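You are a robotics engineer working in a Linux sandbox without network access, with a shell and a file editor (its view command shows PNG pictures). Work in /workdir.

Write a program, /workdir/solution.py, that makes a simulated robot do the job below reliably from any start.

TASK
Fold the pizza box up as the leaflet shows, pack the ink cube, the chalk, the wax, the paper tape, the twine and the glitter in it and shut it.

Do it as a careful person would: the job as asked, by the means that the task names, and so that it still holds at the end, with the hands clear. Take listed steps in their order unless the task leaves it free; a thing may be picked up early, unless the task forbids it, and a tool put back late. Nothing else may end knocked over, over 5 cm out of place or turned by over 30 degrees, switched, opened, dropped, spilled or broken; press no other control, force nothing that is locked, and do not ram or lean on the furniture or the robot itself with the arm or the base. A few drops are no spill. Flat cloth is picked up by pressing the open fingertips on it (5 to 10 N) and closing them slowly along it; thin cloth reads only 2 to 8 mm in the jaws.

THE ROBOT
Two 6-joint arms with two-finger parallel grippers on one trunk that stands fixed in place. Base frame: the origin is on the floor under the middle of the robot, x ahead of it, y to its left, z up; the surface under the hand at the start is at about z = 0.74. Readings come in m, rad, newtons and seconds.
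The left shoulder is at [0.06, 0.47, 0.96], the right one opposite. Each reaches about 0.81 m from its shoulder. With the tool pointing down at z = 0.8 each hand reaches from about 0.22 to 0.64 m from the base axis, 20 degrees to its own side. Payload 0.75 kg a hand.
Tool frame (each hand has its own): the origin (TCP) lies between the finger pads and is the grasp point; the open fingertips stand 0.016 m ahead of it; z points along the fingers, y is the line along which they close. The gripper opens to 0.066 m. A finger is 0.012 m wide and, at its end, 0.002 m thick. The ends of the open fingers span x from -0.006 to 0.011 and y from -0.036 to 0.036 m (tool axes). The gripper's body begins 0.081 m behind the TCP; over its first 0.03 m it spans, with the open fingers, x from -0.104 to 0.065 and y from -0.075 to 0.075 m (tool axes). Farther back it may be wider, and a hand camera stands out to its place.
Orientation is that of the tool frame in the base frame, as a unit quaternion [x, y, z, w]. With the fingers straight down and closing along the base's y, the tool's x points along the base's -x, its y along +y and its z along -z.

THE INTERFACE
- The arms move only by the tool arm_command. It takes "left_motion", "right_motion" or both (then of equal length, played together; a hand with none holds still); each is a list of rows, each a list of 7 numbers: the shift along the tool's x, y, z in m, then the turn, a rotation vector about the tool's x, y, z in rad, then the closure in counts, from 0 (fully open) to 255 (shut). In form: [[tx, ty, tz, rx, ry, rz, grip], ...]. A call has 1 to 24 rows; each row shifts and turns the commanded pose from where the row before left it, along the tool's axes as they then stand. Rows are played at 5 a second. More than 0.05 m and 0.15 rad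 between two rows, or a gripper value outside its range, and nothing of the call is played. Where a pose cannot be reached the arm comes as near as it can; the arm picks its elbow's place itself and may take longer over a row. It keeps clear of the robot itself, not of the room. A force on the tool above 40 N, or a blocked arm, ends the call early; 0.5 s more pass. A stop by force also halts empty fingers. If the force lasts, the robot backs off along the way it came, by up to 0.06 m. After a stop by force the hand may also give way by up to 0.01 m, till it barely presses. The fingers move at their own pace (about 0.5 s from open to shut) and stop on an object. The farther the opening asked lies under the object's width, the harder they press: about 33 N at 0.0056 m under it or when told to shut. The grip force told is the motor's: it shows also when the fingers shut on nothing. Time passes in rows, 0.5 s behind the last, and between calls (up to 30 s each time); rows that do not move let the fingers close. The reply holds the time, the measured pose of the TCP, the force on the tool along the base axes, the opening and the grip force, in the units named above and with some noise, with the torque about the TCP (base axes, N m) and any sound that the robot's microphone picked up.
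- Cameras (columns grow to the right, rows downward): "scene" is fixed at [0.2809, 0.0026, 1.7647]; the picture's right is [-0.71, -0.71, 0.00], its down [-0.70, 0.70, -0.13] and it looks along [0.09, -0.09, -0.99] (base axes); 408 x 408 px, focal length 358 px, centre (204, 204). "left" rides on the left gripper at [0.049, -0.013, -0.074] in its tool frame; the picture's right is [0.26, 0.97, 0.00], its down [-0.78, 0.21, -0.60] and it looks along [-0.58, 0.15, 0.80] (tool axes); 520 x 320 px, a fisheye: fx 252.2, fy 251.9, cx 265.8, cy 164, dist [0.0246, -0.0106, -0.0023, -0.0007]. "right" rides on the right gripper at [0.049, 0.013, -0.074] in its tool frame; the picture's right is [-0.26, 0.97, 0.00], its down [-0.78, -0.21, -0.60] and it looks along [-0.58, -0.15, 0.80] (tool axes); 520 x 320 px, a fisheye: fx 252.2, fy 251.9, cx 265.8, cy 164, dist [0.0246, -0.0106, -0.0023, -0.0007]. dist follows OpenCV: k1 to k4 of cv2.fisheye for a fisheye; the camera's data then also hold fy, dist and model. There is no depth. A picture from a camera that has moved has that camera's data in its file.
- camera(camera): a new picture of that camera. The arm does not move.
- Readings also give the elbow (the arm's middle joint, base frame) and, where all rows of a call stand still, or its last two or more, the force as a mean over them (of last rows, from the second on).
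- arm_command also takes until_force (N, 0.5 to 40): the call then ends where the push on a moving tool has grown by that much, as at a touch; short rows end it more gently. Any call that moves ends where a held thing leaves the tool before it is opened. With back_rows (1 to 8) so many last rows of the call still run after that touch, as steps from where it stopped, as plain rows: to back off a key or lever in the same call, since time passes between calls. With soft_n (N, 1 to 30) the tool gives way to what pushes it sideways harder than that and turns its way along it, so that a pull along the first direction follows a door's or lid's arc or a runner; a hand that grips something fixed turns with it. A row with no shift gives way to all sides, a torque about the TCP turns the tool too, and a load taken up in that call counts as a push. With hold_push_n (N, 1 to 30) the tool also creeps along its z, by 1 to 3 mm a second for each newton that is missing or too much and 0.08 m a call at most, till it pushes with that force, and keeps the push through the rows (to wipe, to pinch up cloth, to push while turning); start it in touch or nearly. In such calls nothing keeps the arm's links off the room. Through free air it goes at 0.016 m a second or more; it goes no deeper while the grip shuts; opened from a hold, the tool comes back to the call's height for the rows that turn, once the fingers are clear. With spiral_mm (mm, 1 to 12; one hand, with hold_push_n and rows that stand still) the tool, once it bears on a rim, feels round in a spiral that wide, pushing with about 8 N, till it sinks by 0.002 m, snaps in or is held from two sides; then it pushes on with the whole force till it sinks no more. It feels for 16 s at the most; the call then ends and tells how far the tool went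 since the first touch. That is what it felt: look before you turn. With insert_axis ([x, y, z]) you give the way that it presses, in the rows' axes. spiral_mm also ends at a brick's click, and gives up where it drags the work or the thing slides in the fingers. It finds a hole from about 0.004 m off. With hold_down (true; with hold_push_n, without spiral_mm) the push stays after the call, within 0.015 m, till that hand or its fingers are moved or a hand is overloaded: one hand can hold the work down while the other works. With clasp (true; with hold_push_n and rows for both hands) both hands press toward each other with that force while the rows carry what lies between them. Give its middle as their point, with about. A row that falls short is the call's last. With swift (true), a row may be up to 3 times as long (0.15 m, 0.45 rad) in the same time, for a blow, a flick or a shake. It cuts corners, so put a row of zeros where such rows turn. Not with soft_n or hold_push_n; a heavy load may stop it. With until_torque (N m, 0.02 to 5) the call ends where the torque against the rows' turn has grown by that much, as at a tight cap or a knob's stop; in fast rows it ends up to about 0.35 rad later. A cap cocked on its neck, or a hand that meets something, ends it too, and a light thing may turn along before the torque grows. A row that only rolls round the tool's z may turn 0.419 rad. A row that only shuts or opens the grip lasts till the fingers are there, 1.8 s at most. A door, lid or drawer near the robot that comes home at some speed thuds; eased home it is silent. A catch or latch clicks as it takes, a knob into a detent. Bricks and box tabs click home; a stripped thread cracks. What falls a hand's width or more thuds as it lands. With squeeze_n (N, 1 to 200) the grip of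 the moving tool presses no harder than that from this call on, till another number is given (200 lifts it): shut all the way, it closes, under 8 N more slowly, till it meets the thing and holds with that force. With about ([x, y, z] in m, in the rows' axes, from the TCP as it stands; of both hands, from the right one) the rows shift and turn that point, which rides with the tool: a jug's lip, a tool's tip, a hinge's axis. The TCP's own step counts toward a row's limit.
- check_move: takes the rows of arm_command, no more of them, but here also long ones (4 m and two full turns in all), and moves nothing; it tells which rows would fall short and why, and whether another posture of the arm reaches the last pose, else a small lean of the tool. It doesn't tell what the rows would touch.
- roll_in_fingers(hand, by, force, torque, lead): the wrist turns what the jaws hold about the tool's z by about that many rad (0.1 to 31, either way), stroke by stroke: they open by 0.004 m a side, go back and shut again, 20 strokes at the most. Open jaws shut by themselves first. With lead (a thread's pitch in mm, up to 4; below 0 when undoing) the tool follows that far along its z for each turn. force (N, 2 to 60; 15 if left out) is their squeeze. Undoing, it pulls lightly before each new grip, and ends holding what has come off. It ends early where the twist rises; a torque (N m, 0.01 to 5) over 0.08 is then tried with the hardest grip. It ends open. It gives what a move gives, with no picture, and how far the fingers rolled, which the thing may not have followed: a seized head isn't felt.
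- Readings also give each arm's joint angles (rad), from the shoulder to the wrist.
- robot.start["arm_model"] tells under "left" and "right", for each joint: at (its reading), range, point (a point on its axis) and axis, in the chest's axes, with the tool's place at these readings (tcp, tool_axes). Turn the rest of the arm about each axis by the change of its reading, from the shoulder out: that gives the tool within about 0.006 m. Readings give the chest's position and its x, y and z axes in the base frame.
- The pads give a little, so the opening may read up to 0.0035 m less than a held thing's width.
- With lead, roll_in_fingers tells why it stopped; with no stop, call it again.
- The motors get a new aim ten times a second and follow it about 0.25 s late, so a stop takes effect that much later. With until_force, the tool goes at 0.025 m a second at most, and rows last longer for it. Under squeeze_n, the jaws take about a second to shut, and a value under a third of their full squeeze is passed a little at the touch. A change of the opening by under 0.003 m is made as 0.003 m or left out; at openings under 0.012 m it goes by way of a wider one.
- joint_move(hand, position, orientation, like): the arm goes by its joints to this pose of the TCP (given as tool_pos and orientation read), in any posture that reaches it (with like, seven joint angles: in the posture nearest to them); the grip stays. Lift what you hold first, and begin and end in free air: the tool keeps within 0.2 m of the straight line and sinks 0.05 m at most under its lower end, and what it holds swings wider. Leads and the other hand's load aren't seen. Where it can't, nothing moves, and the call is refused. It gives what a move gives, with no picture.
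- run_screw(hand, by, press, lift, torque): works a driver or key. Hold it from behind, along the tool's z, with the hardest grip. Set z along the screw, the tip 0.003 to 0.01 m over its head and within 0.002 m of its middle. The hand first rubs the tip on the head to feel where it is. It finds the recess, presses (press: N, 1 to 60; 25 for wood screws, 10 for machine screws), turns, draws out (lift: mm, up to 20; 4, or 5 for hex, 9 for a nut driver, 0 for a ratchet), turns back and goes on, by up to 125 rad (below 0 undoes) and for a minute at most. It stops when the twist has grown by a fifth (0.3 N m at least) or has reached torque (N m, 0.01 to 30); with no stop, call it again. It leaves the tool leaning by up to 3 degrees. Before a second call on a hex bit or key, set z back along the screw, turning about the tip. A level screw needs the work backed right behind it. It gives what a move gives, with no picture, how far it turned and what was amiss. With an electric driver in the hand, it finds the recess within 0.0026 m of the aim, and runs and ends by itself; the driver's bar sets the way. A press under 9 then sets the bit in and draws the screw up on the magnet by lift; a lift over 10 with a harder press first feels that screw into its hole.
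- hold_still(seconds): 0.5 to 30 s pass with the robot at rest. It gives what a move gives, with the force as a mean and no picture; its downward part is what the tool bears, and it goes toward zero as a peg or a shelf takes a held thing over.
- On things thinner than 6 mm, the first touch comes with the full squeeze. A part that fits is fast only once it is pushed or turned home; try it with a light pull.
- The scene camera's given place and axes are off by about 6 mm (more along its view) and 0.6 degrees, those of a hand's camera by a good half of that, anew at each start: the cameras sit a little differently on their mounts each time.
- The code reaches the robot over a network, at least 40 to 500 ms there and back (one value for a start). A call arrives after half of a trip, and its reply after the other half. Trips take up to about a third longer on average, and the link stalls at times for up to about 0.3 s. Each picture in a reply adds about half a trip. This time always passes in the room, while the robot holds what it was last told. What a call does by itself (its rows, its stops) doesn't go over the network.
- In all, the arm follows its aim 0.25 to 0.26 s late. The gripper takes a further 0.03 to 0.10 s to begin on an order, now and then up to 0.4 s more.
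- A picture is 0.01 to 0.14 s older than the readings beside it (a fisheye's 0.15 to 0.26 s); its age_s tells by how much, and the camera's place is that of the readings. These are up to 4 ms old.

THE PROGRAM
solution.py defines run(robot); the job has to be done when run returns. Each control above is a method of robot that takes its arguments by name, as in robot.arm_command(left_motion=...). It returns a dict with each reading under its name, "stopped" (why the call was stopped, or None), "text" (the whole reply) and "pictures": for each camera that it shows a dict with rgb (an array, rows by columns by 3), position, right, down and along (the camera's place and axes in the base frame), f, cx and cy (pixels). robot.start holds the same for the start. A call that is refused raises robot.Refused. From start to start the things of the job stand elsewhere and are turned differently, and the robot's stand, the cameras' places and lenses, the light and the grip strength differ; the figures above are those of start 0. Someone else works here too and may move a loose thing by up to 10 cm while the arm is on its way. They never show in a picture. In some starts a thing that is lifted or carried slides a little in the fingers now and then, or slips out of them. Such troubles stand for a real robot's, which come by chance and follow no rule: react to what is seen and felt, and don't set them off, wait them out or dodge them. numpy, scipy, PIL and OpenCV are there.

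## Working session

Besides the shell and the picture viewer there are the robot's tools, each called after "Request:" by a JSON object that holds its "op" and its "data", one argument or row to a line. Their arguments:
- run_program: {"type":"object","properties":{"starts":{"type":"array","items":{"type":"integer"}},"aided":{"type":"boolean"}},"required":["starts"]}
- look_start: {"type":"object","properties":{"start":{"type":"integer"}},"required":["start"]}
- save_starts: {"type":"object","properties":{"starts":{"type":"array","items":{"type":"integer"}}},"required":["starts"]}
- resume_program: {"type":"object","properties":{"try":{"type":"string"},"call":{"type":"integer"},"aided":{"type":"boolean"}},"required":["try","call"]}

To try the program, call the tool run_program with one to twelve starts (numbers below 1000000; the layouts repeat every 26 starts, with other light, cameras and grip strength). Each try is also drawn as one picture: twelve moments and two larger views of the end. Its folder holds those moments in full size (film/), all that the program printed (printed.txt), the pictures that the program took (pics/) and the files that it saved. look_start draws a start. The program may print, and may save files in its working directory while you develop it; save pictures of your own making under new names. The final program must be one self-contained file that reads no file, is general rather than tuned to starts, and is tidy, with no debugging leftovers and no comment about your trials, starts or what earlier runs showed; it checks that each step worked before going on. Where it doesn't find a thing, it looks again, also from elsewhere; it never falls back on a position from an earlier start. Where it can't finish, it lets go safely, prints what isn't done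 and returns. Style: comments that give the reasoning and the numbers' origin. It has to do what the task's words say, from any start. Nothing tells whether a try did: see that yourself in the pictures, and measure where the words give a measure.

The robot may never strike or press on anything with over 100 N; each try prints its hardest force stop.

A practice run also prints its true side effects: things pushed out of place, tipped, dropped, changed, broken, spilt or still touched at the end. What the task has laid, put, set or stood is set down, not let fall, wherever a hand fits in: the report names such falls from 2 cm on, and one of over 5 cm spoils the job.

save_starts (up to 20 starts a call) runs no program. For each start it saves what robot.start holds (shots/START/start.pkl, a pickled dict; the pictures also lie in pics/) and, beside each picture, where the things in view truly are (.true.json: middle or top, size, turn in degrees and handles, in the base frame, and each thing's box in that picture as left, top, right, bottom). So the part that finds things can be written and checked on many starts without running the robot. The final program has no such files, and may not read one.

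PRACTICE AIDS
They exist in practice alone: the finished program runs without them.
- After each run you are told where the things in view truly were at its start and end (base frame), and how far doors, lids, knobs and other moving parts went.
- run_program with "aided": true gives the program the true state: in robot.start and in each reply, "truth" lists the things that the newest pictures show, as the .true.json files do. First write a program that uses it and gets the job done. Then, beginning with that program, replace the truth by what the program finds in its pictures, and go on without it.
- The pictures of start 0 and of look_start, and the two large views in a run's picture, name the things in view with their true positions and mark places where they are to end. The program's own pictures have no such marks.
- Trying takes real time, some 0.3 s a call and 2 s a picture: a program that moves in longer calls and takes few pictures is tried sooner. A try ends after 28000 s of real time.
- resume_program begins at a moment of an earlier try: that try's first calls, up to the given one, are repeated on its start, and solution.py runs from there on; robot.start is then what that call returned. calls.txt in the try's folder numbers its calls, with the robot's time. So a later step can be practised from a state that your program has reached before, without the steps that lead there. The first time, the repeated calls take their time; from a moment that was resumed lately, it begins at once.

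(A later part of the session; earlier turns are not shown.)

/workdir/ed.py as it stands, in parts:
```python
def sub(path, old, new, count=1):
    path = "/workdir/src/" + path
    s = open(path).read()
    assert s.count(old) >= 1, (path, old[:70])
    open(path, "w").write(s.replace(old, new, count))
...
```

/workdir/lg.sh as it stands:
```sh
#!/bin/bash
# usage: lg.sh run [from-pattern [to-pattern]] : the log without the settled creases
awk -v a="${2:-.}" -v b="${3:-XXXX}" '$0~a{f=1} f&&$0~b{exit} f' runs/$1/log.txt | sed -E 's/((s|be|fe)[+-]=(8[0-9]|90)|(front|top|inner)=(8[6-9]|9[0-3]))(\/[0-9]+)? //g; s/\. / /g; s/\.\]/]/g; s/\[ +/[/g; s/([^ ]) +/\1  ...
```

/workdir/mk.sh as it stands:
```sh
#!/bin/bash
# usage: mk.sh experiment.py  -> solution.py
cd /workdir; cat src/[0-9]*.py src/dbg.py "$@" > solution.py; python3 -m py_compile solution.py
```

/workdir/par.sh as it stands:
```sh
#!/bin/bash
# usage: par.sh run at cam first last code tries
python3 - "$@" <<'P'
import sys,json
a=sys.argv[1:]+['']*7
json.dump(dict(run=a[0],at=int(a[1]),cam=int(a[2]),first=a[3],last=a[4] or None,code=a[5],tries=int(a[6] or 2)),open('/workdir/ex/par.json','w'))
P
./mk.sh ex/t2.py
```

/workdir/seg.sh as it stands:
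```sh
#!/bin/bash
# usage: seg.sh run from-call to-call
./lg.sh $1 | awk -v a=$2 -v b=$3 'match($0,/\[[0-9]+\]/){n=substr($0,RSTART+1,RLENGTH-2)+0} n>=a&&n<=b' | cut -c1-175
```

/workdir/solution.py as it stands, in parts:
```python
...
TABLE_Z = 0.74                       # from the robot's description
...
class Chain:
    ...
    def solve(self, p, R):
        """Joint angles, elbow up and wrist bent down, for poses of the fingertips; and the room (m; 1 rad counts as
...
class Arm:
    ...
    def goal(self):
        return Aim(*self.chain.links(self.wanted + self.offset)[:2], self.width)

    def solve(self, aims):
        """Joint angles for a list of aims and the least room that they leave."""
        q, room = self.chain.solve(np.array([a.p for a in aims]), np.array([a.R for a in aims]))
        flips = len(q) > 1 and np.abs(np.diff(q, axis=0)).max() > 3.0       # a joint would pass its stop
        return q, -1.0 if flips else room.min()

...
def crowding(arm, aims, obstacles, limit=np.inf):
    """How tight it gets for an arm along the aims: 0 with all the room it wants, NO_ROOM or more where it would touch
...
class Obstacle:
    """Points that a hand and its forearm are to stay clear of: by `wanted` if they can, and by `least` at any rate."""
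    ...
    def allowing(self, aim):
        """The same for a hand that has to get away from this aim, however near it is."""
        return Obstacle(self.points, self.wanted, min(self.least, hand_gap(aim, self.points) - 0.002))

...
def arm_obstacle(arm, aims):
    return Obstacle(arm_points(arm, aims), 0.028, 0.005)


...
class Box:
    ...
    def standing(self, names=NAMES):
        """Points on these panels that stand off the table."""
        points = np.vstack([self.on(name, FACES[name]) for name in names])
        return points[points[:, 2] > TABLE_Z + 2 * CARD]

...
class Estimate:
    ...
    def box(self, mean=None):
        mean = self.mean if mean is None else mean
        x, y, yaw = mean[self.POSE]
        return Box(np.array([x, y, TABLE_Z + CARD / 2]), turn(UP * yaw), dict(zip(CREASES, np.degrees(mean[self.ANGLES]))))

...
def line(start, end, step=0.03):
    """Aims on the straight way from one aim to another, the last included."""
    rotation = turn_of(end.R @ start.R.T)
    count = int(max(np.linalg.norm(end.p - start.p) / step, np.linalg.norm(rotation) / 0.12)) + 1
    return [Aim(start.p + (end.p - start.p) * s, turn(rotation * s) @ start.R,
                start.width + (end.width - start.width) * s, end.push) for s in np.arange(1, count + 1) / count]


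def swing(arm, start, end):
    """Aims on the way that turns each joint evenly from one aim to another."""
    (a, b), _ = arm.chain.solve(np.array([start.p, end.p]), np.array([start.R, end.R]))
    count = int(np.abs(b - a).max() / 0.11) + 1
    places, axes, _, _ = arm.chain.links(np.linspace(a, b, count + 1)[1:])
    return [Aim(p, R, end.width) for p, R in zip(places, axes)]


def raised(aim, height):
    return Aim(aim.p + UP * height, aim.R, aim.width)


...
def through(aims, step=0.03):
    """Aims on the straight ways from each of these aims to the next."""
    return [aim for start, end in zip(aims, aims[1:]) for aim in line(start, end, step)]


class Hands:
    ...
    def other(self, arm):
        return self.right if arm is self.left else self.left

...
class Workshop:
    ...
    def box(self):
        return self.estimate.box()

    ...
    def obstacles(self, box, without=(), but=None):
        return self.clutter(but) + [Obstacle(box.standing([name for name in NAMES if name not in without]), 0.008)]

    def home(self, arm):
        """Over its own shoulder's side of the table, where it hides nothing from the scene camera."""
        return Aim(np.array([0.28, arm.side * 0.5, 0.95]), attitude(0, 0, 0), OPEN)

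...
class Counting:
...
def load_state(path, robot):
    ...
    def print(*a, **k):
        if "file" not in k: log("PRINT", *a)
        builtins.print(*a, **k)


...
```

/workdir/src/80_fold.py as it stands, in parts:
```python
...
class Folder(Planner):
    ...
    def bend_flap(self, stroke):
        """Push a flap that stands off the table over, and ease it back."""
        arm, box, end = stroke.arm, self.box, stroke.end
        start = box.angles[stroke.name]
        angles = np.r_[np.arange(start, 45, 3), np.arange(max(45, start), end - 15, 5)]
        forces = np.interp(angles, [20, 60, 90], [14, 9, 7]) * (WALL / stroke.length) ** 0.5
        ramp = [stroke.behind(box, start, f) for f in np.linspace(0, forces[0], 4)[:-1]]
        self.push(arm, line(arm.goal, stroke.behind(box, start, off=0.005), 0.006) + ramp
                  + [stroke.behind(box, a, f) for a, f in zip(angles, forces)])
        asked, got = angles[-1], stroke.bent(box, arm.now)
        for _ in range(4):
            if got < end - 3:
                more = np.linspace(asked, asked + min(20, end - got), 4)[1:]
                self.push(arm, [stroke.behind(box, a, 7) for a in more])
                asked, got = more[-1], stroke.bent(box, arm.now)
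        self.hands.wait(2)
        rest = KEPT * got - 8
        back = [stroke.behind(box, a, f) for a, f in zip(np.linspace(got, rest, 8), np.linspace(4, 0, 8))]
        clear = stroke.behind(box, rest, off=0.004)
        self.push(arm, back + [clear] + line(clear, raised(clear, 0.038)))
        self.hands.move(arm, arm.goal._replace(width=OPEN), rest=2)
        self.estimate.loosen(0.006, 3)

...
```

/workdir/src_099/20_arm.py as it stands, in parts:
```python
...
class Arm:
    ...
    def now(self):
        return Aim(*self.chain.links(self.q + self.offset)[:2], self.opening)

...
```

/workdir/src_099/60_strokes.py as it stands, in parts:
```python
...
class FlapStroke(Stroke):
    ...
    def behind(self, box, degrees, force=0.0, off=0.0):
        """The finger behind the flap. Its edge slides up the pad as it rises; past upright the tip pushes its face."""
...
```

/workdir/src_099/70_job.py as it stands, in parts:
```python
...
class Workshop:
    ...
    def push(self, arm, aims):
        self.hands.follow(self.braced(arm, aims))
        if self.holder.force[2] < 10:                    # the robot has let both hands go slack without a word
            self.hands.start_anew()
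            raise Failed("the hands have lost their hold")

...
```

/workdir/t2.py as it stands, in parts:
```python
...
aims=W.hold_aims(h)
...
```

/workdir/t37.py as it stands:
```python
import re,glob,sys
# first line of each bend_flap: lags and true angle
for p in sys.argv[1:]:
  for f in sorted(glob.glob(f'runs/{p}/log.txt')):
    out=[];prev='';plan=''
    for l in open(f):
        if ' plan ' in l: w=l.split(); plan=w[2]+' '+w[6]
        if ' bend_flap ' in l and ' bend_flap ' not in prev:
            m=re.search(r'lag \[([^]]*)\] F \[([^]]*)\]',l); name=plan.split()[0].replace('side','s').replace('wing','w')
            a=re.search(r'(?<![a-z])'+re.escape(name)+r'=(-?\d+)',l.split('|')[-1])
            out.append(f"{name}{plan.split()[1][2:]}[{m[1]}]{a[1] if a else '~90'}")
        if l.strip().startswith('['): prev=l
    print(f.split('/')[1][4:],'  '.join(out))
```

```bash
cd /workdir; cat src/20_arm.py; grep -B8 -A12 "no free way" runs/099_start45/log.txt | cut -c1-200
```

```text
# ---------------------------------------------------------------- arms

TIP = np.array([3.5, 0.0, 16.0]) * MM    # middle of the fingertips' edge in the tool frame
OPEN = 0.066
JOINTS = [0, 1, 3, 4, 5, 6]              # the third of the seven readings is a joint that does not exist
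# The servo stops short of its aim by its friction and hangs below it by the arm's weight. Both were fitted to steps
# in free air: rad, and rad for each N m of weight, with three masses (kg) at the elbow, the wrist and the gripper.
MASSES = np.array([0.6, 0.8, 1.0])
FRICTION = np.array([2.4, 2.5, 4.0, 3.4, 4.0, 3.3]) * 1e-3
FRICTION_BY_WEIGHT = np.array([0.0, 1.2, 0.8, 0.0, 0.0, 0.0]) * 1e-3
SAG_BY_WEIGHT = np.array([0.0, 2.1, 1.65, 0.0, 0.0, 0.0]) * 1e-3
STIFFNESS = np.array([74.0, 265.0, 285.0, 51.0, 130.0, 15.0])   # N m/rad, from pushes on the table
LAG = 0.067                              # m; from about 0.075 m behind its command an arm counts as blocked

# Where the middle of the fingertips is to be, the tool's axes, the opening, and the force (N) to push with there.
Aim = namedtuple("Aim", "p R width push", defaults=[None])


class Chain:
    """Kinematics of one arm, from the model that the robot gives: a turret, two links and a ball wrist."""

    def __init__(self, model, chest, chest_axes):
        frame = np.array(chest_axes).T
        self.low, self.high = np.array(model["range"])[JOINTS].T
        self.points = np.array(model["point"])[JOINTS] @ frame.T + chest
        self.axes = np.array([frame @ unit(a) for a in np.array(model["axis"])[JOINTS]])
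        self.tcp = frame @ model["tcp"] + chest
        self.tool = frame @ Rotation.from_matrix(np.array(model["tool_axes"]).T).as_matrix()
        self.tcp, self.tool, self.points, self.axes = self.links(-np.array(model["at"])[JOINTS], np.zeros(3))
        self.shoulder, elbow, wrist = self.points[[1, 2, 4]]
        self.wrist_in_tool = self.tool.T @ (wrist - self.tcp) - TIP
        self.down = -np.sign(self.axes[0, 2]) * self.axes[0]
        self.ahead = np.cross(self.down, self.axes[1])
        # The two links as complex numbers in the arm's plane: real part outward, imaginary part downward.
        plane = self.ahead + 1j * self.down
        self.upper, self.fore = (elbow - self.shoulder) @ plane, (wrist - elbow) @ plane
        self.span = abs(self.upper) + abs(self.fore) - 0.008       # the robot will not stretch the arm fully

    def links(self, q, point=TIP):
        """For joint angles (..., 6): a point of the tool, the tool's axes, and each joint's point and axis."""
        R, t, points, axes = np.broadcast_to(np.eye(3), q.shape[:-1] + (3, 3)), 0.0, [], []
        for i in range(6):
            points.append(R @ self.points[i] + t)
            axes.append(R @ self.axes[i])
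            R = R @ turns(self.axes[i], q[..., i])
            t = points[i] - R @ self.points[i]
        tool = R @ self.tool
        return R @ self.tcp + t + tool @ point, tool, np.stack(points, -2), np.stack(axes, -2)

    def jacobian(self, q, point=TIP):
        p, _, points, axes = self.links(q, point)
        return np.cross(axes, p - points).T

    def give(self, q, push):
        """How far the soft joints yield when the fingertips push with a force, or with as much of it as they may."""
        if push is None:
            return np.zeros(6)
        J = self.jacobian(q)
        most = LAG / np.maximum(0.6, np.linalg.norm(J, axis=0))
        return np.clip(J.T @ push / STIFFNESS, -most, most)

    def lag(self, p, push):
        """How far the turret, by far the softest joint, would let the fingertips at p fall behind under a push."""
        lever = p - self.shoulder
        return np.abs(np.cross(lever, push)[..., 2]) / STIFFNESS[0] * np.maximum(0.6, np.linalg.norm(lever[..., :2], axis=-1))

    def weight(self, q):
        """The torque of the arm's own weight on each joint."""
        p, R, points, axes = self.links(q)
        masses = np.array([points[2], points[4], p - 0.14 * R[:, 2]])
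        carried = np.arange(6) < np.array([[2], [4], [6]])
        return -9.8 * MASSES @ (np.cross(axes, masses[:, None] - points)[..., 2] * carried)

    def solve(self, p, R):
        """Joint angles, elbow up and wrist bent down, for poses of the fingertips; and the room (m; 1 rad counts as
        0.1 m) that is left to the arm's reach, its joint limits and the straight wrist."""
        wrist = p + R @ self.wrist_in_tool - self.shoulder
        ahead, aside = wrist @ self.ahead, wrist @ np.cross(self.axes[0], self.ahead)
        target = np.hypot(ahead, aside) + 1j * (wrist @ self.down)
        a, b = abs(self.upper), abs(self.fore)
        bend = np.arccos(np.clip((abs(target) ** 2 - a * a - b * b) / (2 * a * b), -1, 1))
        q1, q3 = np.arctan2(aside, ahead), bend - np.angle(self.fore / self.upper)
        q2 = np.angle(target / (self.upper + self.fore * np.exp(1j * q3)))
        arm = turns(self.axes[0], q1) @ turns(self.axes[1], q2 + q3)
        basis = np.array([np.cross(self.axes[4], self.axes[3]), self.axes[4], self.axes[3]])
        M = basis @ np.swapaxes(arm, -1, -2) @ R @ self.tool.T @ basis.T
        q = np.stack([q1, q2, q3, np.arctan2(M[..., 1, 2], M[..., 0, 2]), np.arccos(np.clip(M[..., 2, 2], -1, 1)),
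                      np.arctan2(M[..., 2, 1], -M[..., 2, 0]) * np.sign(self.axes[5] @ self.axes[3])], -1)
        limits = np.minimum(np.minimum(q - self.low, self.high - q).min(-1) - 0.12, q[..., 4] - 0.2)
        return q, np.minimum(self.span - abs(target), 0.1 * limits)


class Arm:
    """One arm. Poses are those of the fingertips, as they truly lie."""

    def __init__(self, name, start):
        self.name = name
        self.side, self.mark = (1, "+") if name == "left" else (-1, "-")
        self.chain = Chain(start["arm_model"][name], start["chest position"], start["chest axes"])
        self.offset = np.zeros(6)              # true joint angles minus their readings
        self.width = OPEN
        self.read(start)
        self.restart(self.q)

    def restart(self, q):
        self.wanted = q.copy()                 # the readings that the last aim asks for
        self.way = np.zeros(6)                 # which way each joint last moved
        self.command = self.drive(None)        # joint angles of the pose that the robot was last told
        self.in_step = False                   # whether those are known exactly

    def set_out(self, aim):
        """Take the next aim as a step from this one, so that the friction is made up for in that direction."""
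        self.wanted, self.way = self.solve([aim])[0][0] - self.offset, np.zeros(6)

    def drive(self, push):
        """The command that holds the wanted angles against weight and friction and pushes with a force."""
        weight = self.chain.weight(self.wanted)
        command = self.wanted - SAG_BY_WEIGHT * weight + self.way * (FRICTION + FRICTION_BY_WEIGHT * np.abs(weight))
        return command + self.chain.give(self.wanted, push)

    def read(self, reply):
        q = np.array(reply[self.name + "_joint angles"])[JOINTS]
        # The joint readings are rounded to 1 mrad; the position reading is finer.
        at, J = self.chain.links(q, np.zeros(3))[0], self.chain.jacobian(q, np.zeros(3))
        self.q = q + J.T @ np.linalg.solve(J @ J.T + 0.02 * np.eye(3), reply[self.name + "_tool_pos"] - at)
        self.opening = reply[self.name + "_opening"]
        self.force = np.array(reply[self.name + "_wrist_force"])

    @property
    def now(self):
        return Aim(*self.chain.links(self.q + self.offset)[:2], self.opening)

    @property
    def goal(self):
        return Aim(*self.chain.links(self.wanted + self.offset)[:2], self.width)

    def solve(self, aims):
        """Joint angles for a list of aims and the least room that they leave."""
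        q, room = self.chain.solve(np.array([a.p for a in aims]), np.array([a.R for a in aims]))
        flips = len(q) > 1 and np.abs(np.diff(q, axis=0)).max() > 3.0       # a joint would pass its stop
        return q, -1.0 if flips else room.min()

    def run_on(self, aim):
        """Where the hand gets to if what it pushes against gives way."""
        q = self.solve([aim])[0][0]
        return Aim(*self.chain.links(q + self.chain.give(q, aim.push))[:2], aim.width)

    def commands(self, aims):
        """Joint commands and openings that make the soft joints follow the aims and push as they ask. The fingers
        obey about one row sooner than the arm, so they are told one row later."""
        if aims[0].p is None:                  # stay, and only change the push
            return [(self.drive(aim.push), self.width) for aim in aims]
        postures, room = self.solve(aims)
        if room < -0.007:
            raise Failed(f"the {self.name} hand cannot reach {np.round(aims[-1].p, 3)}")
        there, out = self.wanted, []
        for q, aim in zip(postures, aims):
            self.wanted = q - self.offset
            moves = np.abs(self.wanted - there) > 0.001
            self.way = np.where(moves, np.sign(self.wanted - there), self.way)
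            there = np.where(moves, self.wanted, there)
            out.append((self.drive(aim.push), self.width))
            self.width = aim.width
        return out if out[-1][1] == self.width else out + [(out[-1][0], self.width)]

    def step(self, command):
        """The shift and turn, in the tool's axes, from the last command to this one."""
        p, R, _, _ = self.chain.links(np.array([self.command, command]), np.zeros(3))
        return R[0].T @ (p[1] - p[0]), turn_of(R[0].T @ R[1])

    def row(self, command, width):
        shift, rotation = self.step(command)
        self.command = command
        return [*map(float, shift), *map(float, rotation), int(round(255 * np.clip(1 - width / OPEN, 0, 1)))]
      [142] fold_ear l [95. 99. 14.] lag [-5. -2. -7.] F [-6.  4.  2.] o 2 | s+=70 be+=-12 s-=84 fe-=-12 [-9.1  1.7 -1. ]
      [144] fold_ear l [37. 80. 22.] lag [ 2.  1. -7.] F [ 13. -13. -12.] o 3 | s+=66 fe+=86 be+=150 s-=84 fe-=-12 be-=-12 [-8.1  1.7 -1. ]
      [146] fold_ear l [65. 50. 24.] lag [-0. -2. -1.] F [-8.  9.  2.] o 30 | s+=85 be+=86 s-=84 fe-=-12 be-=-12 [-7.1  1.7 -2. ]
      [147] fold_ear l [67. 50. 78.] lag [ 1. -2.  3.] F [-3.  4. -5.] o 66 | s+=85 be+=86 s-=84 fe-=-12 be-=-12 [-7.1  1.7 -2. ]
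[148] look l ['back ear+'] True 0.92 err [-7.6  2.9 -1.1] s+=85/86 be+=86/85 s-=84/83 fe-=-12/-12 be-=-12/-11 0.5s
== [148] t=360 cpu=34 fold the right front ear in
      [149] let_go r [-20. -53.  55.] lag [ 1.  0. -1.] F [ 4. 10. -7.] o 0 | s+=85 be+=86 s-=84 fe-=-12 be-=-12 [-7.6  2.9 -1.1]
[149] slide [339.  -2. -14.] by [ 30. -60.  16.] bow 0
PRINT fold the right front ear in: no free way for the right hand
[149] WITHDRAW 
      [150] withdraw l [70. 46. 78.] lag [ 1. -1. -1.] F [-14.  16.  -0.] o 66 | s+=85 be+=86 s-=84 fe-=-12 be-=-12 [-7.6  2.9 -1.1]
      [153] withdraw r [-20. -55.  55.] lag [-0. -1. -1.] F [ 2.  7. -6.] o 0 | fe+=86 be+=86 s-=84 fe-=-12 be-=-12 [-7.6  2.9 -1.1]
[160] survey [340.  -2. -14.] 0.98 [-7.5  2.5 -0.8] boards 2 leaflet [[749.0, -415.0], [700.0, 48.0]] ink c:0.80/5 chalk:0.80/530 wax:0.72/6 paper:0.51/10 twine:0.83/10 glitt:0.85/10 6.2s
      [161] travel r [ -96. -124.   93.] lag [-1. -1. -1.] F [-3. -8.  3.] o 66 | fe+=86 s-=84 fe-=-12 be-=-12 [-7.5  2.5 -0.8]
[162] look r ['front ear-', 'side-'] True 0.90 err [-7.8  1.2 -0.9] fe+=86/87 s-=84/83 fe-=-12/-11 be-=-12/-11 0.9s
[162] slide [339.  -4. -14.] by [ 30. -30.   8.] bow 0
      [164] travel l [-1. 86. 73.] lag [-1. -2. -2.] F [-8. 10. -0.] o 66 | s+=85 fe+=86 be+=86 s-=84 [-7.8  1.2 -0.9]
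[166] look l  True 0.97 err [-8.   1.6 -0.9] s+=85/85 fe+=86/87 be+=86/86 s-=84/83 0.3s
      [167] slide l [-1. 87. 23.] lag [-1. -1. -3.] F [ 2. -3.  4.] o 30 | s+=85 fe+=86 be+=86 [-8.   1.6 -0.9]
      [168] slide l [-2. 87. 22.] lag [-2. -2. -3.] F [ 1. -2.  4.] o 2 | s+=85 fe+=86 be+=86 [-8.   3.6 -0.9]
      [169] slide l [24. 65. 23.] lag [-1. -1. -2.] F [-6.  5.  3.] o 2 | s+=84 fe+=86 be+=86 [-39.   32.6  -7.9]
```

```bash
cd /workdir; sed -n 120,207p src/dbg.py; ./par.sh 099_start41 326 369 "fold the left wing" "fold the left wing" "save_state('stuck', job); job.TRIES=0; raise SystemExit" 1
```

```text
        out = old(self, *a, **k)
        if after: after(self, out, time.process_time() - t0, *a, **k)
        return out
    setattr(cls, name, new)


def _n(W): return f"[{W.hands.robot.n}]"
def _pose(b): return np.r_[b.origin[:2] * 1000, b.yaw].round()


def instrument():
    def fit(E, out, dt, camera, *a, **k): E.last = f"{out[3]:.2f}"
    _wrap(Estimate, "fit", fit)
    _wrap(Workshop, "look", lambda W, out, dt, arm, sought=None, **k: log(_n(W), "look", arm.name[0], list(sought[0]) if sought else "", out, W.estimate.last, "err", err(W), tstr(W, True), f"{dt:.1f}s"))
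    _wrap(Workshop, "watch", lambda W, out, dt, *a: out and log(_n(W), "watch: MOVED", _pose(W.box), err(W)))
    def survey(W, out, dt, *a):
        t = W.hands.robot.truth
        log(_n(W), "survey", _pose(W.box), W.estimate.last, err(W), "boards", len(W.boards), "leaflet", W.leaflet and np.round(np.array(W.leaflet)[:, :2] * 1000).tolist(),
            " ".join(f"{k.name[:5]}:{s.score:.2f}" + (f"/{np.linalg.norm(s.foot[:2] - t[k.name][:2]) * 1000:.0f}" if k.name in t else "") for k, s in W.things.items()), f"{dt:.1f}s")
    _wrap(Workshop, "survey", survey)
    _wrap(Planner, "slide", None, lambda W, s: log(_n(W), "slide", _pose(W.box), "by", s.move * [1000, 1000, 1], "bow", s.bow))
    def arranged(W, plan, dt, strokes, **k):
        s = plan.stroke
        log(_n(W), f"plan {s.name} {s.arm.name} {plan.total:.2f} st={s.station} sw={s.sideways} flip={s.flip} up={getattr(s, 'upright', '')} end={s.end:.0f}", _pose(plan.box),
            [plan.box.local(h[-1].p).round() for h in plan.helps], f"{dt:.1f}s")
    _wrap(Planner, "arrange", arranged)
    _wrap(Folder, "lift_edge", lambda W, out, dt, s: log(_n(W), "lifted", round(out[0]), "LOST" * int(out[1]), tstr(W)))
    def sight(W, out, dt, view, colours, thing, near, radius):
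        t, s = W.hands.robot.truth.get(thing.name), W.things[thing]
        log(_n(W), "sight", thing.name, out, f"{s.score:.2f}", (s.foot * 1000).round(), round(s.yaw), "local", W.box.local(s.foot).round(), "err", t and ((s.foot[:2] - t[:2]) * 1000).round(), t and round(t[3]), t and t[4])
    _wrap(Packer, "sight", sight)
    _wrap(Packer, "plan_errand", lambda W, out, dt, thing: log(_n(W), "errand none") if not (e := out[1]) else log(_n(W), "errand %.2f" % out[0], e.arm.name, e.slot, "via", len(e.via), "lean", round(np.degrees(np.arccos(-e.grasp.R[2, 2]))), "jaws", round(bearing(e.grasp.R[:, 1])), "->", round(bearing(e.place.R[:, 1]) - W.box.yaw), f"{dt:.1f}s"))

    def followed(H, out, dt, paths, *a, **k):
        W = H.robot.job
        if W is None or min(arm.goal.p[2] for arm in paths) > TABLE_Z + 0.11 and not sys._getframe(2).f_code.co_name.endswith("lid"): return
        f = sys._getframe(2)
        while f.f_code.co_name in ("move", "push", "rub", "new", "press"): f = f.f_back
        log("     ", _n(W), f.f_code.co_name, *[f"{arm.name[0]} {W.box.local(arm.now.p).round()} lag {((arm.now.p - arm.goal.p) @ W.box.axes * 1000).round()} F {arm.force.round()} o {arm.opening * 1000:.0f}" for arm in paths], "|", tstr(W), err(W))
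    _wrap(Hands, "follow", followed)
    def begin(W, step):
        log(f"== {_n(W)} t={W.hands.robot.t:.0f} cpu={time.process_time():.0f} {step.what}")
        save_state(f"at{W.hands.robot.n:04d}", W)
    _wrap(Job, "carry_out", None, begin)
    _wrap(Workshop, "withdraw", None, lambda W: log(_n(W), "WITHDRAW", "".join(traceback.format_exception(sys.last_exc)[-3:]) if getattr(sys, "last_exc", None) else ""))
    global print
    import builtins
    def print(*a, **k):
        if "file" not in k: log("PRINT", *a)
        builtins.print(*a, **k)


def start_job(robot):
    instrument()
    robot = Counting(robot)
    job = robot.job = Job(robot)
    return job


def resume_job(robot, path):
    instrument()
    return load_state(path, Counting(robot))


def go_on(job, first, last=None):
    """Carry out the steps from the one whose words hold `first`, up to and with the one that holds `last`."""
    steps = job.steps(job.arms)
    names = [s.what for s in steps]
    i = [k for k, n in enumerate(names) if first in n][0]
    j = [k for k, n in enumerate(names) if last in n][-1] if last else len(names)
    for s in steps[i:j + 1]:
        if not job.carry_out(s):
            print("gave up:", s.what); return False
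    return True


_run = run


def run(robot):
    instrument()
    robot = Counting(robot)
    init = Job.__init__
    def new(self, r):
        init(self, r); robot.job = self
    Job.__init__ = new
    _run(robot)
    log("END", robot.n, robot.t, time.process_time())
```

Request:
{"op": "resume_program", "data": {
  "try": "099_start41",
  "call": 383,
  "aided": true
}}

```text
start 41: the program ran to its end; ended at 844 s after 0 calls; force stops 1, the hardest at 40 N; side effects: none; picture: runs/100_start41/film.png
truly, at the start (base frame, m): pizza box middle [0.378, -0.116, 0.741], turned -109.0 degrees; ink cube middle [0.296, 0.113, 0.757], turned -100.0 degrees; pizza box inside top [0.38, -0.117, 0.743], turned -109.0 degrees; chalk middle [0.371, 0.106, 0.757], turned -95.0 degrees; wax middle [0.446, 0.099, 0.757], turned -90.0 degrees; paper tape middle [0.352, -0.314, 0.757], turned -128.0 degrees; twine middle [0.415, -0.355, 0.757], turned -123.0 degrees; glitter middle [0.478, -0.396, 0.757], turned -118.0 degrees; first narrow board middle [0.371, 0.106, 0.744], turned -95.0 degrees; pizza box left front ear middle [0.328, 0.014, 0.741], turned to 0.0 degrees (shut 90.0, open 0.0); pizza box left side middle [0.413, -0.016, 0.741], turned to 0.0 degrees (shut 90.0, open 0.0); pizza box front wall middle [0.294, -0.087, 0.741], turned to -0.0 degrees (shut 90.0, open 0.0); pizza box wall top middle [0.273, -0.079, 0.741], turned to -0.0 degrees (shut 90.0, open 0.0); second narrow board middle [0.415, -0.355, 0.744], turned -123.0 degrees; pizza box inner wall middle [0.252, -0.072, 0.741], turned to 0.0 degrees (shut 90.0, open 0.0); pizza box right side middle [0.343, -0.216, 0.741], turned to 0.0 degrees (shut 90.0, open 0.0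)
truly, at the end (base frame, m): pizza box middle [0.297, -0.059, 0.742], turned -100.0 degrees; ink cube middle [0.296, 0.113, 0.757], turned -100.0 degrees; pizza box inside top [0.298, -0.06, 0.743], turned -100.0 degrees; chalk middle [0.371, 0.106, 0.757], turned -95.0 degrees; wax middle [0.446, 0.099, 0.757], turned -90.0 degrees; paper tape middle [0.352, -0.314, 0.757], turned -128.0 degrees; twine middle [0.415, -0.355, 0.757], turned -123.0 degrees; glitter middle [0.478, -0.396, 0.757], turned -118.0 degrees; pizza box right lid wing middle [0.452, -0.185, 0.742], turned to 0.5 degrees (shut 90.0, open 0.0); pizza box lid middle [0.466, -0.09, 0.741], turned to 0.0 degrees (shut 90.0, open 0.0); pizza box right back ear middle [0.352, -0.135, 0.761], turned to 83.9 degrees (shut 90.0, open 0.0); pizza box back wall middle [0.384, -0.075, 0.742], turned to -0.0 degrees (shut 90.0, open 0.0); pizza box lid flap middle [0.544, -0.104, 0.742], turned to 0.5 degrees (shut 90.0, open 0.0); pizza box left back ear middle [0.375, -0.008, 0.761], turned to 84.7 degrees (shut 90.0, open 0.0); pizza box left lid wing middle [0.485, 0.001, 0.752], turned to 44.1 degrees (shut 90.0, open 0.0); pizza box right side middle [0.281, -0.145, 0.761], turned to 88.6 degrees (shut 90.0, open 0.0)
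truly, parts that move: pizza box left front ear turns from 90 (shut) to 0 (open) degrees: 0 at the start, -26.7 to 151.1 on the way, 89.5 at the end; pizza box left side turns from 90 (shut) to 0 (open) degrees: 0 at the start, 0 to 145.7 on the way, 88.7 at the end; pizza box front wall turns from 90 (shut) to 0 (open) degrees: -0 at the start, -0 to 91.9 on the way, 89.2 at the end; pizza box wall top turns from 90 (shut) to 0 (open) degrees: -0 at the start, -0 to 85.8 on the way, 85.8 at the end; pizza box inner wall turns from 90 (shut) to 0 (open) degrees: 0 at the start, 0 to 120.5 on the way, 93.1 at the end; pizza box right side turns from 90 (shut) to 0 (open) degrees: 0 at the start, 0 to 145.4 on the way, 88.6 at the end; pizza box right back ear turns from 90 (shut) to 0 (open) degrees: 0 at the start, -26.1 to 150.3 on the way, 83.9 at the end; pizza box right front ear turns from 90 (shut) to 0 (open) degrees: 0 at the start, -26.1 to 151.7 on the way, 89.5 at the end
```

```bash
cd /workdir; ls runs/100_start41; cat > t40.py <<'E'
import os,sys,pickle,runpy
os.system("./mk.sh")
G=runpy.run_path("solution.py")
g=G["run"].__globals__
globals().update(g)
class R: n=0; truth={}
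job=load_state("runs/100_start41/stuck.pkl", R())
arm=job.hands.right; other=job.hands.left
for a in job.arms: print(a.name, a.goal.p.round(3), a.q.round(2), a.solve([a.goal])[1], a.goal.R[:,2])
start,end=arm.goal,job.home(arm)
wb=[o.allowing(start) for o in (*job.obstacles(job.box), arm_obstacle(other,[other.goal]), Obstacle(job.box.standing(),0.03))]
def crossing(height, by_home):
    stops = [raised(a, max(0, TABLE_Z + height - a.p[2])) for a in (start, end)]
    stops[1:1] = [job.home(arm)] * by_home
    return stops[:1] + [aim for a, b in zip(stops, stops[1:]) for aim in swing(arm, a, b._replace(width=end.width))]
np.set_printoptions(precision=3)
for h in (0,.08,.13,.18,.23):
    way=crossing(h,0)
    l=line(start,way[0],.02); t=through(way,.012)
    print(h, crowding(arm,l,wb[:-1]), crowding(arm,t,wb), arm.solve(l)[1], arm.solve(t)[1], [round(float(crowding(arm,t,[o])),2) for o in wb], crowding(arm,t,[]))
E
OMP_NUM_THREADS=1 python3 t40.py
```

```text
calls.txt
film
film.png
printed.txt
solution.py
stuck.pkl
left [0.3 0.5 1. ] [-0.1 -0.4  2.3 -0.   1.2 -0.1] 0.07103340789051542 [-0. -0. -1.]
right [ 0.4 -0.1  0.8] [0.5 0.5 1.8 1.  0.7 3. ] -0.005609870982501864 [ 0.1  0.7 -0.8]
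0 inf inf -0.005609870982501864 -0.00022879815658692905 [inf, inf, inf, inf, inf, inf] inf
0.08 inf inf -0.005609870982501864 -0.00022879815658692905 [inf, inf, inf, inf, inf, inf] inf
0.13 inf inf -0.016561954213308895 -0.011183861609604129 [inf, inf, inf, inf, inf, inf] inf
0.18 inf inf -1.0 -0.003006001846250006 [inf, inf, inf, inf, inf, inf] inf
0.23 inf 0.058054942634391114 -1.0 0.011385811004839675 [0.06, 0.06, 0.06, 0.06, 0.06, 0.06] 0.058054942634391114
```

```bash
cd /workdir; sed -n 1,150p src/60_strokes.py; cat fake.py; grep -n "NoRoom" src/*.py
```

```text
# ---------------------------------------------------------------- strokes

TIP_HALF = 5.2 * MM                  # half the width of a fingertip's edge
HOLD = 28.0                          # N; with less the push on an edge slides the box


def astride(crease, lean, sideways, flip):
    """Tool axes with one finger beyond the other as seen from the crease. The tips lean toward the crease by `lean`
    and along it by `sideways` degrees; `flip` (1 or -1) picks the side on which the camera rides."""
    y = flip * crease.out
    upright = np.array([np.cross(y, -crease.up), y, -crease.up]).T
    return about(crease.axis, -lean) @ about(crease.out, sideways) @ upright


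def one_finger(crease, R, width, tip, outer=1, push=None):
    """The aim that puts the lowest part of the outer (1) or inner (-1) fingertip's pad at a point."""
    finger = R[:, 1] * np.sign(R[:, 1] @ crease.out) * outer * width / 2
    corner = -R[:, 0] * TIP_HALF * np.clip(R[:, 0] @ crease.up / 0.1, -1, 1)
    return Aim(tip - finger - corner, R, width, push)


def holds(box, arm, spots, force=HOLD):
    """Ways (price, aims) to press a level panel down with the shut fingertips, at one of the spots (price, panel, x, y)."""
    options = []
    spots = [(price, box.on(panel, [x * MM, y * MM, 0]) + UP * CARD / 2) for price, panel, x, y in spots]
    away = bearing(spots[0][1] - arm.chain.shoulder)
    for lean, swerve, roll in product((15, 28, 42), (-35, 0, 35), (0, 90, -90, 180)):
        R = attitude(away + swerve, lean, away + swerve + roll)
        lowest = (finger_points(0.0) @ R.T)[:, 2].min()
        for price, spot in spots:
            aim = Aim(spot - UP * lowest, R, 0.0, -force * UP)
            options.append((price + abs(lean - 22) / 400 + abs(swerve) / 1000 + abs(roll) / 2000, [backed(aim, 0.06), aim]))
    return options


def on_flank(point, heading, lean, roll, inward, force):
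    """Aims that press the flank of the shut fingers on the top of a wall. Fingertips would dig into the card."""
    R = attitude(heading, lean, heading + roll)
    flank = finger_points(0.0, 0.015, 2)[1::2] @ R.T
    aim = Aim(point - flank[np.argmin(flank @ (UP + 0.3 * inward))], R, 0.0, force * (0.15 * inward - UP))
    return [raised(aim, 0.02), aim]


def stages(aim, nodes, count):
    """For each leg between rows of arguments to `aim`, so many aims along it."""
    return [[aim(*node) for node in np.linspace(a, b, count + 1)[1:]] for a, b in zip(nodes, nodes[1:])]


class Stroke:
    """A way for one hand to bend the crease `name` to the angle `end`, touching only the panels `touches`.
    outline(box) gives a few aims that span the room it needs, the first of them in free air."""

    def __init__(self, arm, name, end, station=0, sideways=0, flip=1, price=0.0):
        """`station` is the hand's place along the crease (mm); for `sideways` and `flip` see astride."""
        self.arm, self.name, self.end, self.touches = arm, name, end, carried_by(name)
        self.station, self.sideways, self.flip, self.price = station, sideways, flip, price

    @classmethod
    def options(cls, arms, name, end, stations):
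        return [cls(arm, name, end, station, sideways, flip, abs(sideways) / 150 + abs(station - stations[0]) / 300)
                for arm, station, sideways, flip in product(arms, stations, (0, -15, 15, -30, 30), (1, -1))]

    @property
    def manner(self):
        return type(self), self.name, self.arm.name, self.sideways, self.flip

    def card(self, box):
        """Points of the card that stand off the table at some time of the stroke."""
        bends = np.linspace(box.angles[self.name], self.end, 5)
        return np.vstack([box.standing()] + [box.bent({self.name: a}).standing(carried_by(self.name)) for a in bends])

    def helps(self, box, other):
        """For each job of the other hand: its options, the card that is in its way, the working hand's aims meanwhile."""
        spots = [spot for spot in self.hold_spots() if depth_in(spot[1], spot[2:]) >= 12]
        return [(holds(box, other, spots), self.card(box), self.outline(box))]

    def hazards(self, box):
        """Obstacles for the other hand where this one may get to unbidden."""
        return []


class FlapStroke(Stroke):
    """Raises a flap that lies on the table and bends it over, with the pad of one open finger. No fingertip gets under
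    card that lies flat: the pad first lifts the cut edge by friction till the crease keeps a little of the bend."""

    LEAN = 6            # degrees; with 25 the edge slips off the pad
    LIFT = 22           # degrees; some 8 of them stay

    @property
    def length(self):
        """From the crease to the cut edge, in mm."""
        return WALL if self.name.startswith("side") else 31

    def hand(self, crease, degrees, tip, push):
        """The idle finger stays over the card; as the flap rises it can come in and make room for the other hand."""
        width = np.interp(degrees, [40, 80], [OPEN, 0.024])
        return one_finger(crease, astride(crease, self.LEAN, self.sideways, self.flip), width, tip, push=push)

    def grip(self, degrees):
        """The push (N) on the cut edge that friction needs. A shorter flap is the stiffer lever, and the higher it
        stands the more of the push lifts it."""
        return 18 * (WALL / self.length) ** 0.4 * np.interp(degrees, [10, 22], [1, 0.7])

    def on_edge(self, box, degrees, force=0.0, off=0.0, lift=0.0):
        """The fingertip against the cut edge, or `off` metres clear of it, pushing toward the crease and lifting."""
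        crease = Crease(box, self.name)
        way = crease.way(degrees)
        tip = crease.face(self.station, self.length, degrees) + off * way
        return self.hand(crease, degrees, tip, lift * crease.way(degrees + 90) - force * way)

    def behind(self, box, degrees, force=0.0, off=0.0):
        """The finger behind the flap. Its edge slides up the pad as it rises; past upright the tip pushes its face."""
        crease = Crease(box, self.name)
        edge = crease.face(self.station, self.length, degrees)
        depth = min((0.27 * self.length + abs(self.sideways) / 15 * (degrees > 55)) * MM, edge[2] - TABLE_Z)
        inward = crease.way(max(degrees, 90) + 90)
        tip = edge - depth * crease.way(max(degrees, 90 - self.LEAN)) - off * inward
        return self.hand(crease, degrees, tip, force * inward)

    def tip(self, crease, now):
        return now.p - one_finger(crease, now.R, now.width, np.zeros(3)).p

    def bent(self, box, now):
        """The flap's angle by where the fingertip behind it has got to."""
        crease = Crease(box, self.name)
        return crease.angle(self.tip(crease, now))

    def lifted(self, box, now):
        """While lifting: the flap's angle by the fingertip's height, and how far (m) that has run on toward the crease."""
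        crease = Crease(box, self.name)
        tip = self.tip(crease, now) - crease.origin
        angle = np.arcsin(np.clip((tip @ crease.up + 0.0005) / (self.length * MM), -1, 1))
        return np.degrees(angle), self.length * MM * np.cos(angle) - tip @ crease.out

    def hold_spots(self):
        """Off the line of the push the box would turn, and far from the crease it would tip."""
        parent, point, axis, _ = PANELS[self.name]
        along, inward = np.abs(axis), np.array([axis[1], -axis[0]])
        return [(abs(aside) / 80 + (deep - 70) / 200, parent, *(point + (self.station + aside) * along + deep * inward))
                for aside in (0, -20, 20) for deep in (75, 95, 115)]

    def hazards(self, box):
        """A flap may flip up while it is lifted; the hand then runs on by as much as its joints have yielded."""
        end = self.arm.run_on(self.on_edge(box, 20, self.grip(20), lift=8))
        return [Obstacle(arm_points(self.arm, [end]), 0.03, -0.04, weight=4)]

    def outline(self, box):
        start = self.behind(box, box.angles[self.name], off=0.004)
from lay import *
class Rob:
    class Refused(Exception): pass
    def __init__(s,start): s.start=start; s.n=0; s.rows=0
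    def arm_command(s,**k):
        s.n+=1; m=[v for n,v in k.items() if n.endswith('_motion')]
        assert len({len(x) for x in m})==1 and 1<=len(m[0])<=24
        for x in m:
            x=np.array(x); assert (np.linalg.norm(x[:,:3],axis=1)<0.05).all() and (np.linalg.norm(x[:,3:6],axis=1)<0.15).all()
        s.rows+=len(m[0]); return {"stopped":None,"text":""}
    def joint_move(s,**k): s.n+=1; return {}
    def hold_still(s,**k): s.n+=1; return {}
AFTER={"side":84,"front ear":86,"back ear":86,"wing":95,"flap":63,"back":43}
class Fake(Job):
    def __init__(s,robot):
        super().__init__(Rob(robot.start)); H=s.hands; s.size=0.008
        def take(r):
            for a in s.arms: a.q=a.wanted.copy(); a.opening=max(a.width,s.size); a.force=UP*28
            H.heard="click"
            return r
        H.take=take
    def look(s,arm,sought=None,reach=0):
        s.hands.robot.n+=1
        if sought:
            k=list(sought[0])
            if sought is RAISED: s.estimate.expect(dict(front=49,top=23,inner=3),1)
            elif k==FRONT: s.estimate.expect(dict.fromkeys(k,90),1)
            elif k[:2]==["back","lid"]: s.estimate.expect(dict.fromkeys(k,90),1)
            else: s.estimate.expect({k[0]:AFTER[k[0].strip("+-")]},1)
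        return True
    def watch(s,*a): s.hands.robot.n+=1; return False
    def survey(s,*a):
        for a in s.arms: s.park(a)
    def glance(s,arm): return None,None
    def sight(s,v,c,thing,near,r):
        if r==0.05: s.note(thing,Sighting(1,near,s.box.yaw))
        return True
    def slide(s,move):
        super().slide(move); b=s.box; s.log+=" [%.0f %.0f %.0f%s]"%(b.origin[0]*1000,b.origin[1]*1000,b.yaw," b%d"%(move.bow*1000) if move.bow else "")
    def arrange(s,st,**k):
        p=super().arrange(st,**k); s.log+=" %s%s%.1f"%(short(p.stroke.name),p.stroke.arm.name[0].upper(),p.total); return p
    def pick(s,thing,e):
        s.size=e.grasp.width-0.009; super().pick(thing,e); s.size=0.008
        s.log+=" %s%s%s/%d"%(thing.name[:2],e.arm.name[0].upper(),SLOTS.index(e.slot),np.degrees(np.arccos(-e.grasp.R[2,2]))+.5)
    TRIES=1
if __name__=="__main__":
  for i in map(int,sys.argv[1:]):
    W=shop(i,Fake); W.log="%2d [%.0f %.0f %.0f]"%(i,*W.box.origin[:2]*1000,W.box.yaw); t0=time.time()
    left=W.do()
    print(W.log,"| left",len(left),"calls",W.hands.robot.n,"rows",W.hands.robot.rows,"%.0fs"%(time.time()-t0),flush=True)
src/10_geom.py:20:class NoRoom(Failed):
src/70_job.py:428:            raise NoRoom("the hands have no room for it")
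src/80_fold.py:305:            raise NoRoom("no hand reaches the lid")
src/85_pack.py:34:        with suppress(NoRoom):
src/85_pack.py:124:            raise NoRoom("no hand can bring it into the box")
```

```bash
cd /workdir; ./seg.sh 099_start45 318 345 | cut -c1-220; python3 t37.py '099_*' | tail -60
```

```text
 [318] catch_edge l [186 81 6] lag [-2 -0 -0] F [-12 16 12] o 66 r [183 -30 2] lag [1 -0 -1] F [3 0 24] o 0 | [-7.5 2.3 0.1]
 [319] catch_edge l [186 79 7] lag [-3 -2 -1] F [-0 18 -0] o 66 r [183 -30 2] lag [0 0 -1] F [7 -6 26] o 0 | [-7.5 2.3 0.1]
 [320] lift_edge l [186 79 7] lag [-3 -1 -1] F [4 13 -4] o 66 r [182 -30 2] lag [0 0 -1] F [11 -4 28] o 0 | [-7.5 3.3 -0.9]
 [321] lift_edge l [186 79 7] lag [-2 -0 -1] F [6 11 -6] o 66 r [182 -30 2] lag [0 -0 -1] F [10 -5 28] o 0 | [-7.5 3.3 -0.9]
 [322] lift_edge l [186 79 8] lag [-2 0 0] F [-3 22 -6] o 66 r [182 -30 2] lag [-0 -0 -1] F [7 -7 29] o 0 | w+=2 [-7.5 3.3 -0.9]
 [323] lift_edge l [186 79 9] lag [-2 -0 -0] F [-3 22 -6] o 66 r [182 -30 2] lag [-0 -0 -1] F [9 -7 28] o 0 | w+=4 [-7.5 3.3 -0.9]
 [324] lift_edge l [186 79 10] lag [-2 -0 -0] F [4 13 -5] o 66 r [182 -30 2] lag [-0 -0 -1] F [10 -6 29] o 0 | w+=4 [-7.5 3.3 0.1]
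 [325] lift_edge l [186 78 10] lag [-2 -0 -0] F [2 16 -7] o 66 r [182 -30 2] lag [-0 -0 -1] F [7 -7 27] o 0 | w+=5 [-7.5 3.3 0.1]
 [326] lift_edge l [186 78 10] lag [-3 -0 -0] F [3 15 -9] o 66 r [182 -30 2] lag [-0 -0 -1] F [11 -6 28] o 0 | w+=6 [-7.5 3.3 0.1]
 [327] lift_edge l [187 78 11] lag [-2 -0 1] F [-3 18 -7] o 66 r [182 -30 2] lag [-0 -1 -1] F [10 -7 28] o 0 | w+=8 [-7.5 3.3 0.1]
 [328] lift_edge l [187 78 12] lag [-1 -0 0] F [-1 20 -9] o 66 r [182 -31 2] lag [0 -1 -1] F [12 -8 29] o 0 | w+=9 [-7.5 3.3 0.1]
 [329] lift_edge l [187 77 13] lag [-1 -0 1] F [-4 24 -9] o 66 r [182 -31 2] lag [0 -1 -1] F [10 -9 29] o 0 | w+=11 [-7.5 3.3 0.1]
 [330] lift_edge l [188 76 16] lag [0 -2 3] F [-4 24 -8] o 66 r [182 -32 2] lag [0 -2 -1] F [6 -10 27] o 0 | w+=16 [-7.5 2.3 0.1]
 [331] lift_edge l [189 75 18] lag [1 -1 3] F [1 16 -7] o 66 r [183 -33 2] lag [0 -3 -1] F [4 -9 29] o 0 | w+=20 [-8.5 2.3 1.1]
 [332] lift_edge l [189 74 19] lag [1 -1 2] F [-2 20 -6] o 66 r [183 -33 2] lag [0 -3 -1] F [8 -7 28] o 0 | w+=22 [-8.5 2.3 1.1]
 [333] lift_edge l [188 82 10] lag [-0 -2 -3] F [12 -14 -7] o 66 r [183 -33 3] lag [1 -3 -1] F [2 -1 27] o 0 | w+=5 [-8.5 2.3 1.1]
 [334] lift_edge l [188 84 43] lag [-0 -1 -3] F [11 -13 -7] o 66 | w+=5 [-8.5 2.3 1.1]
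[334] lifted 23 w+=5 be-=85
[335] look l True 0.93 err [-7.8 1.6 0 ] w+=5/6 0.2s
 [337] bend_flap l [209 89 5] lag [21 35 -12] F [-16 32 15] o 28 r [189 -38 2] lag [7 -12 -1] F [-3 -10 30] o 0 | w+=9 [-16.8 -6.4 5 ]
 !! call 338 arm_command stopped: stopped in row 2 (left hand): the force on the tool passed its limit at 40 N (the readings are from after the stop); the commanded pose is no
PRINT fold the left wing up: stopped in row 2 (left hand): the force on the tool passed its limit at 40 N (the readings are from after the stop)
[338] WITHDRAW 
 [339] withdraw l [211 89 6] lag [-1 1 -0] F [2 -2 0] o 40 | w+=10 [-18.8 -7.4 6 ]
 [340] withdraw l [199 89 58] lag [-3 1 -5] F [13 -14 -6] o 40 | w+=10 [-18.8 -7.4 6 ]
 [341] withdraw l [199 88 95] lag [-3 -0 -5] F [-0 0 -7] o 40 | w+=10 [-18.8 -7.4 6 ]
 [342] withdraw r [191 -37 4] lag [1 1 -0] F [-12 -7 9] o 0 | w+=10 [-19.8 -7.4 6 ]
 [343] withdraw r [185 -51 53] lag [-2 1 -6] F [11 6 -7] o 0 | w+=10 [-18.8 -7.4 6 ]
 [344] withdraw r [186 -50 94] lag [-1 1 -6] F [1 0 -7] o 0 | w+=10 [-18.8 -7.4 6 ]
start30 s-=0[-4.  4. -0.]135  s+=0[-1. -3.  2.]132  w-=15[-11.   5.  -6.]170  w+=-15[-6. -5. -3.]164  flap=-30[-8. -4.  2.]111
start32 s-=0[-1.  1. -2.]134  s+=0[-9. -6.  0.]137  w-=0[-4.  2. -2.]156  w+=-30[-5. -5. -7.]172  flap=30[-7.  3. -1.]113
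start41 s+=-30[-6. -2. -3.]136  s-=0[-2.  2.  2.]127  w+=-30[  1.  14. -11.]78
start45 s+=0[ 1. -2.  1.]133  s-=0[-0.  3.  1.]130  w+=-30[ 21.  35. -12.]9  w+=-30[-5. -4. -3.]161  w-=0[-2.  2.  1.]149  flap=30[-8.  5.  1.]109
start46 s+=0[-1. -3. -0.]133  s-=0[-1.  2. -0.]130  w+=0[-3. -5. -3.]159  w-=30[-2.  4. -2.]158  flap=-30[-8. -5. -1.]113
start47 s-=0[-2.  2.  0.]133  s+=0[-1. -4.  1.]134  w-=0[-5.  3. -1.]156  w+=-30[ 2. -1. -0.]146  flap=30[-5.  6.  3.]101
start48 s-=0[-5.  4.  1.]132  s+=0[-2. -3.  1.]132  w-=15[-8.  6. -2.]163  w+=0[-8. -3. -1.]152  flap=-30[-9. -6. -0.]116
start49 s-=0[-0.  1. -1.]133  s+=0[-0. -4.  1.]134  w-=0[-7.  5. -2.]157  w+=-30[-9. -5. -6.]170  flap=30[-5.  2.  1.]107
start50 s+=0[-2. -2.  0.]132  s-=0[-1. -1.  0.]127  w+=0[-2. -3.  0.]153  w-=15[-10.   5.  -2.]160  flap=30[-7.  1. -1.]114
start51 s+=0[-1. -3.  2.]130  s-=0[-2.  4.  1.]132  w+=0[-8. -3. -7.]168  w-=0[0. 2. 1.]148  flap=30[-9.  7.  1.]115
```

```bash
cd /workdir; python3 - <<'E'
from ed import *
sub("80_fold.py", """        self.push(arm, line(arm.goal, stroke.behind(box, start, off=0.005), 0.006) + ramp
                  + [stroke.behind(box, a, f) for a, f in zip(angles, forces)])
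""", """        aims, half = [stroke.behind(box, a, f) for a, f in zip(angles, forces)], np.searchsorted(angles, 62)
        self.push(arm, line(arm.goal, stroke.behind(box, start, off=0.005), 0.006) + ramp + aims[:half])
        low = arm.goal.p[2] - arm.now.p[2]
        if low > 0.007:                                  # friction holds the finger down, where it would jam at the crease
            here = arm.now._replace(width=arm.width)
            self.push(arm, [here] * 2 + line(here, raised(here, low), 0.004))
        self.push(arm, aims[half:])
""")
E
grep -n "^== " runs/099_start45/log.txt | head -12; ./par.sh 099_start41 326 0 "fold the left wing" "fold the right wing" "" 3
```

```text
1:== [0] t=0 cpu=0 find the box and the things
17:== [26] t=66 cpu=13 fold the left side up
49:== [59] t=137 cpu=15 fold the right side up
92:== [104] t=234 cpu=27 fold the left front ear in
106:== [121] t=286 cpu=29 fold the left back ear in
129:== [148] t=360 cpu=34 fold the right front ear in
160:== [186] t=464 cpu=48 fold the right back ear in
174:== [201] t=506 cpu=50 raise the front wall
212:== [243] t=590 cpu=53 roll the front wall over and lock it
261:== [297] t=714 cpu=65 fold the left wing up
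339:== [382] t=903 cpu=78 fold the right wing up
419:== [473] t=1114 cpu=110 fold the lid's flap up
```

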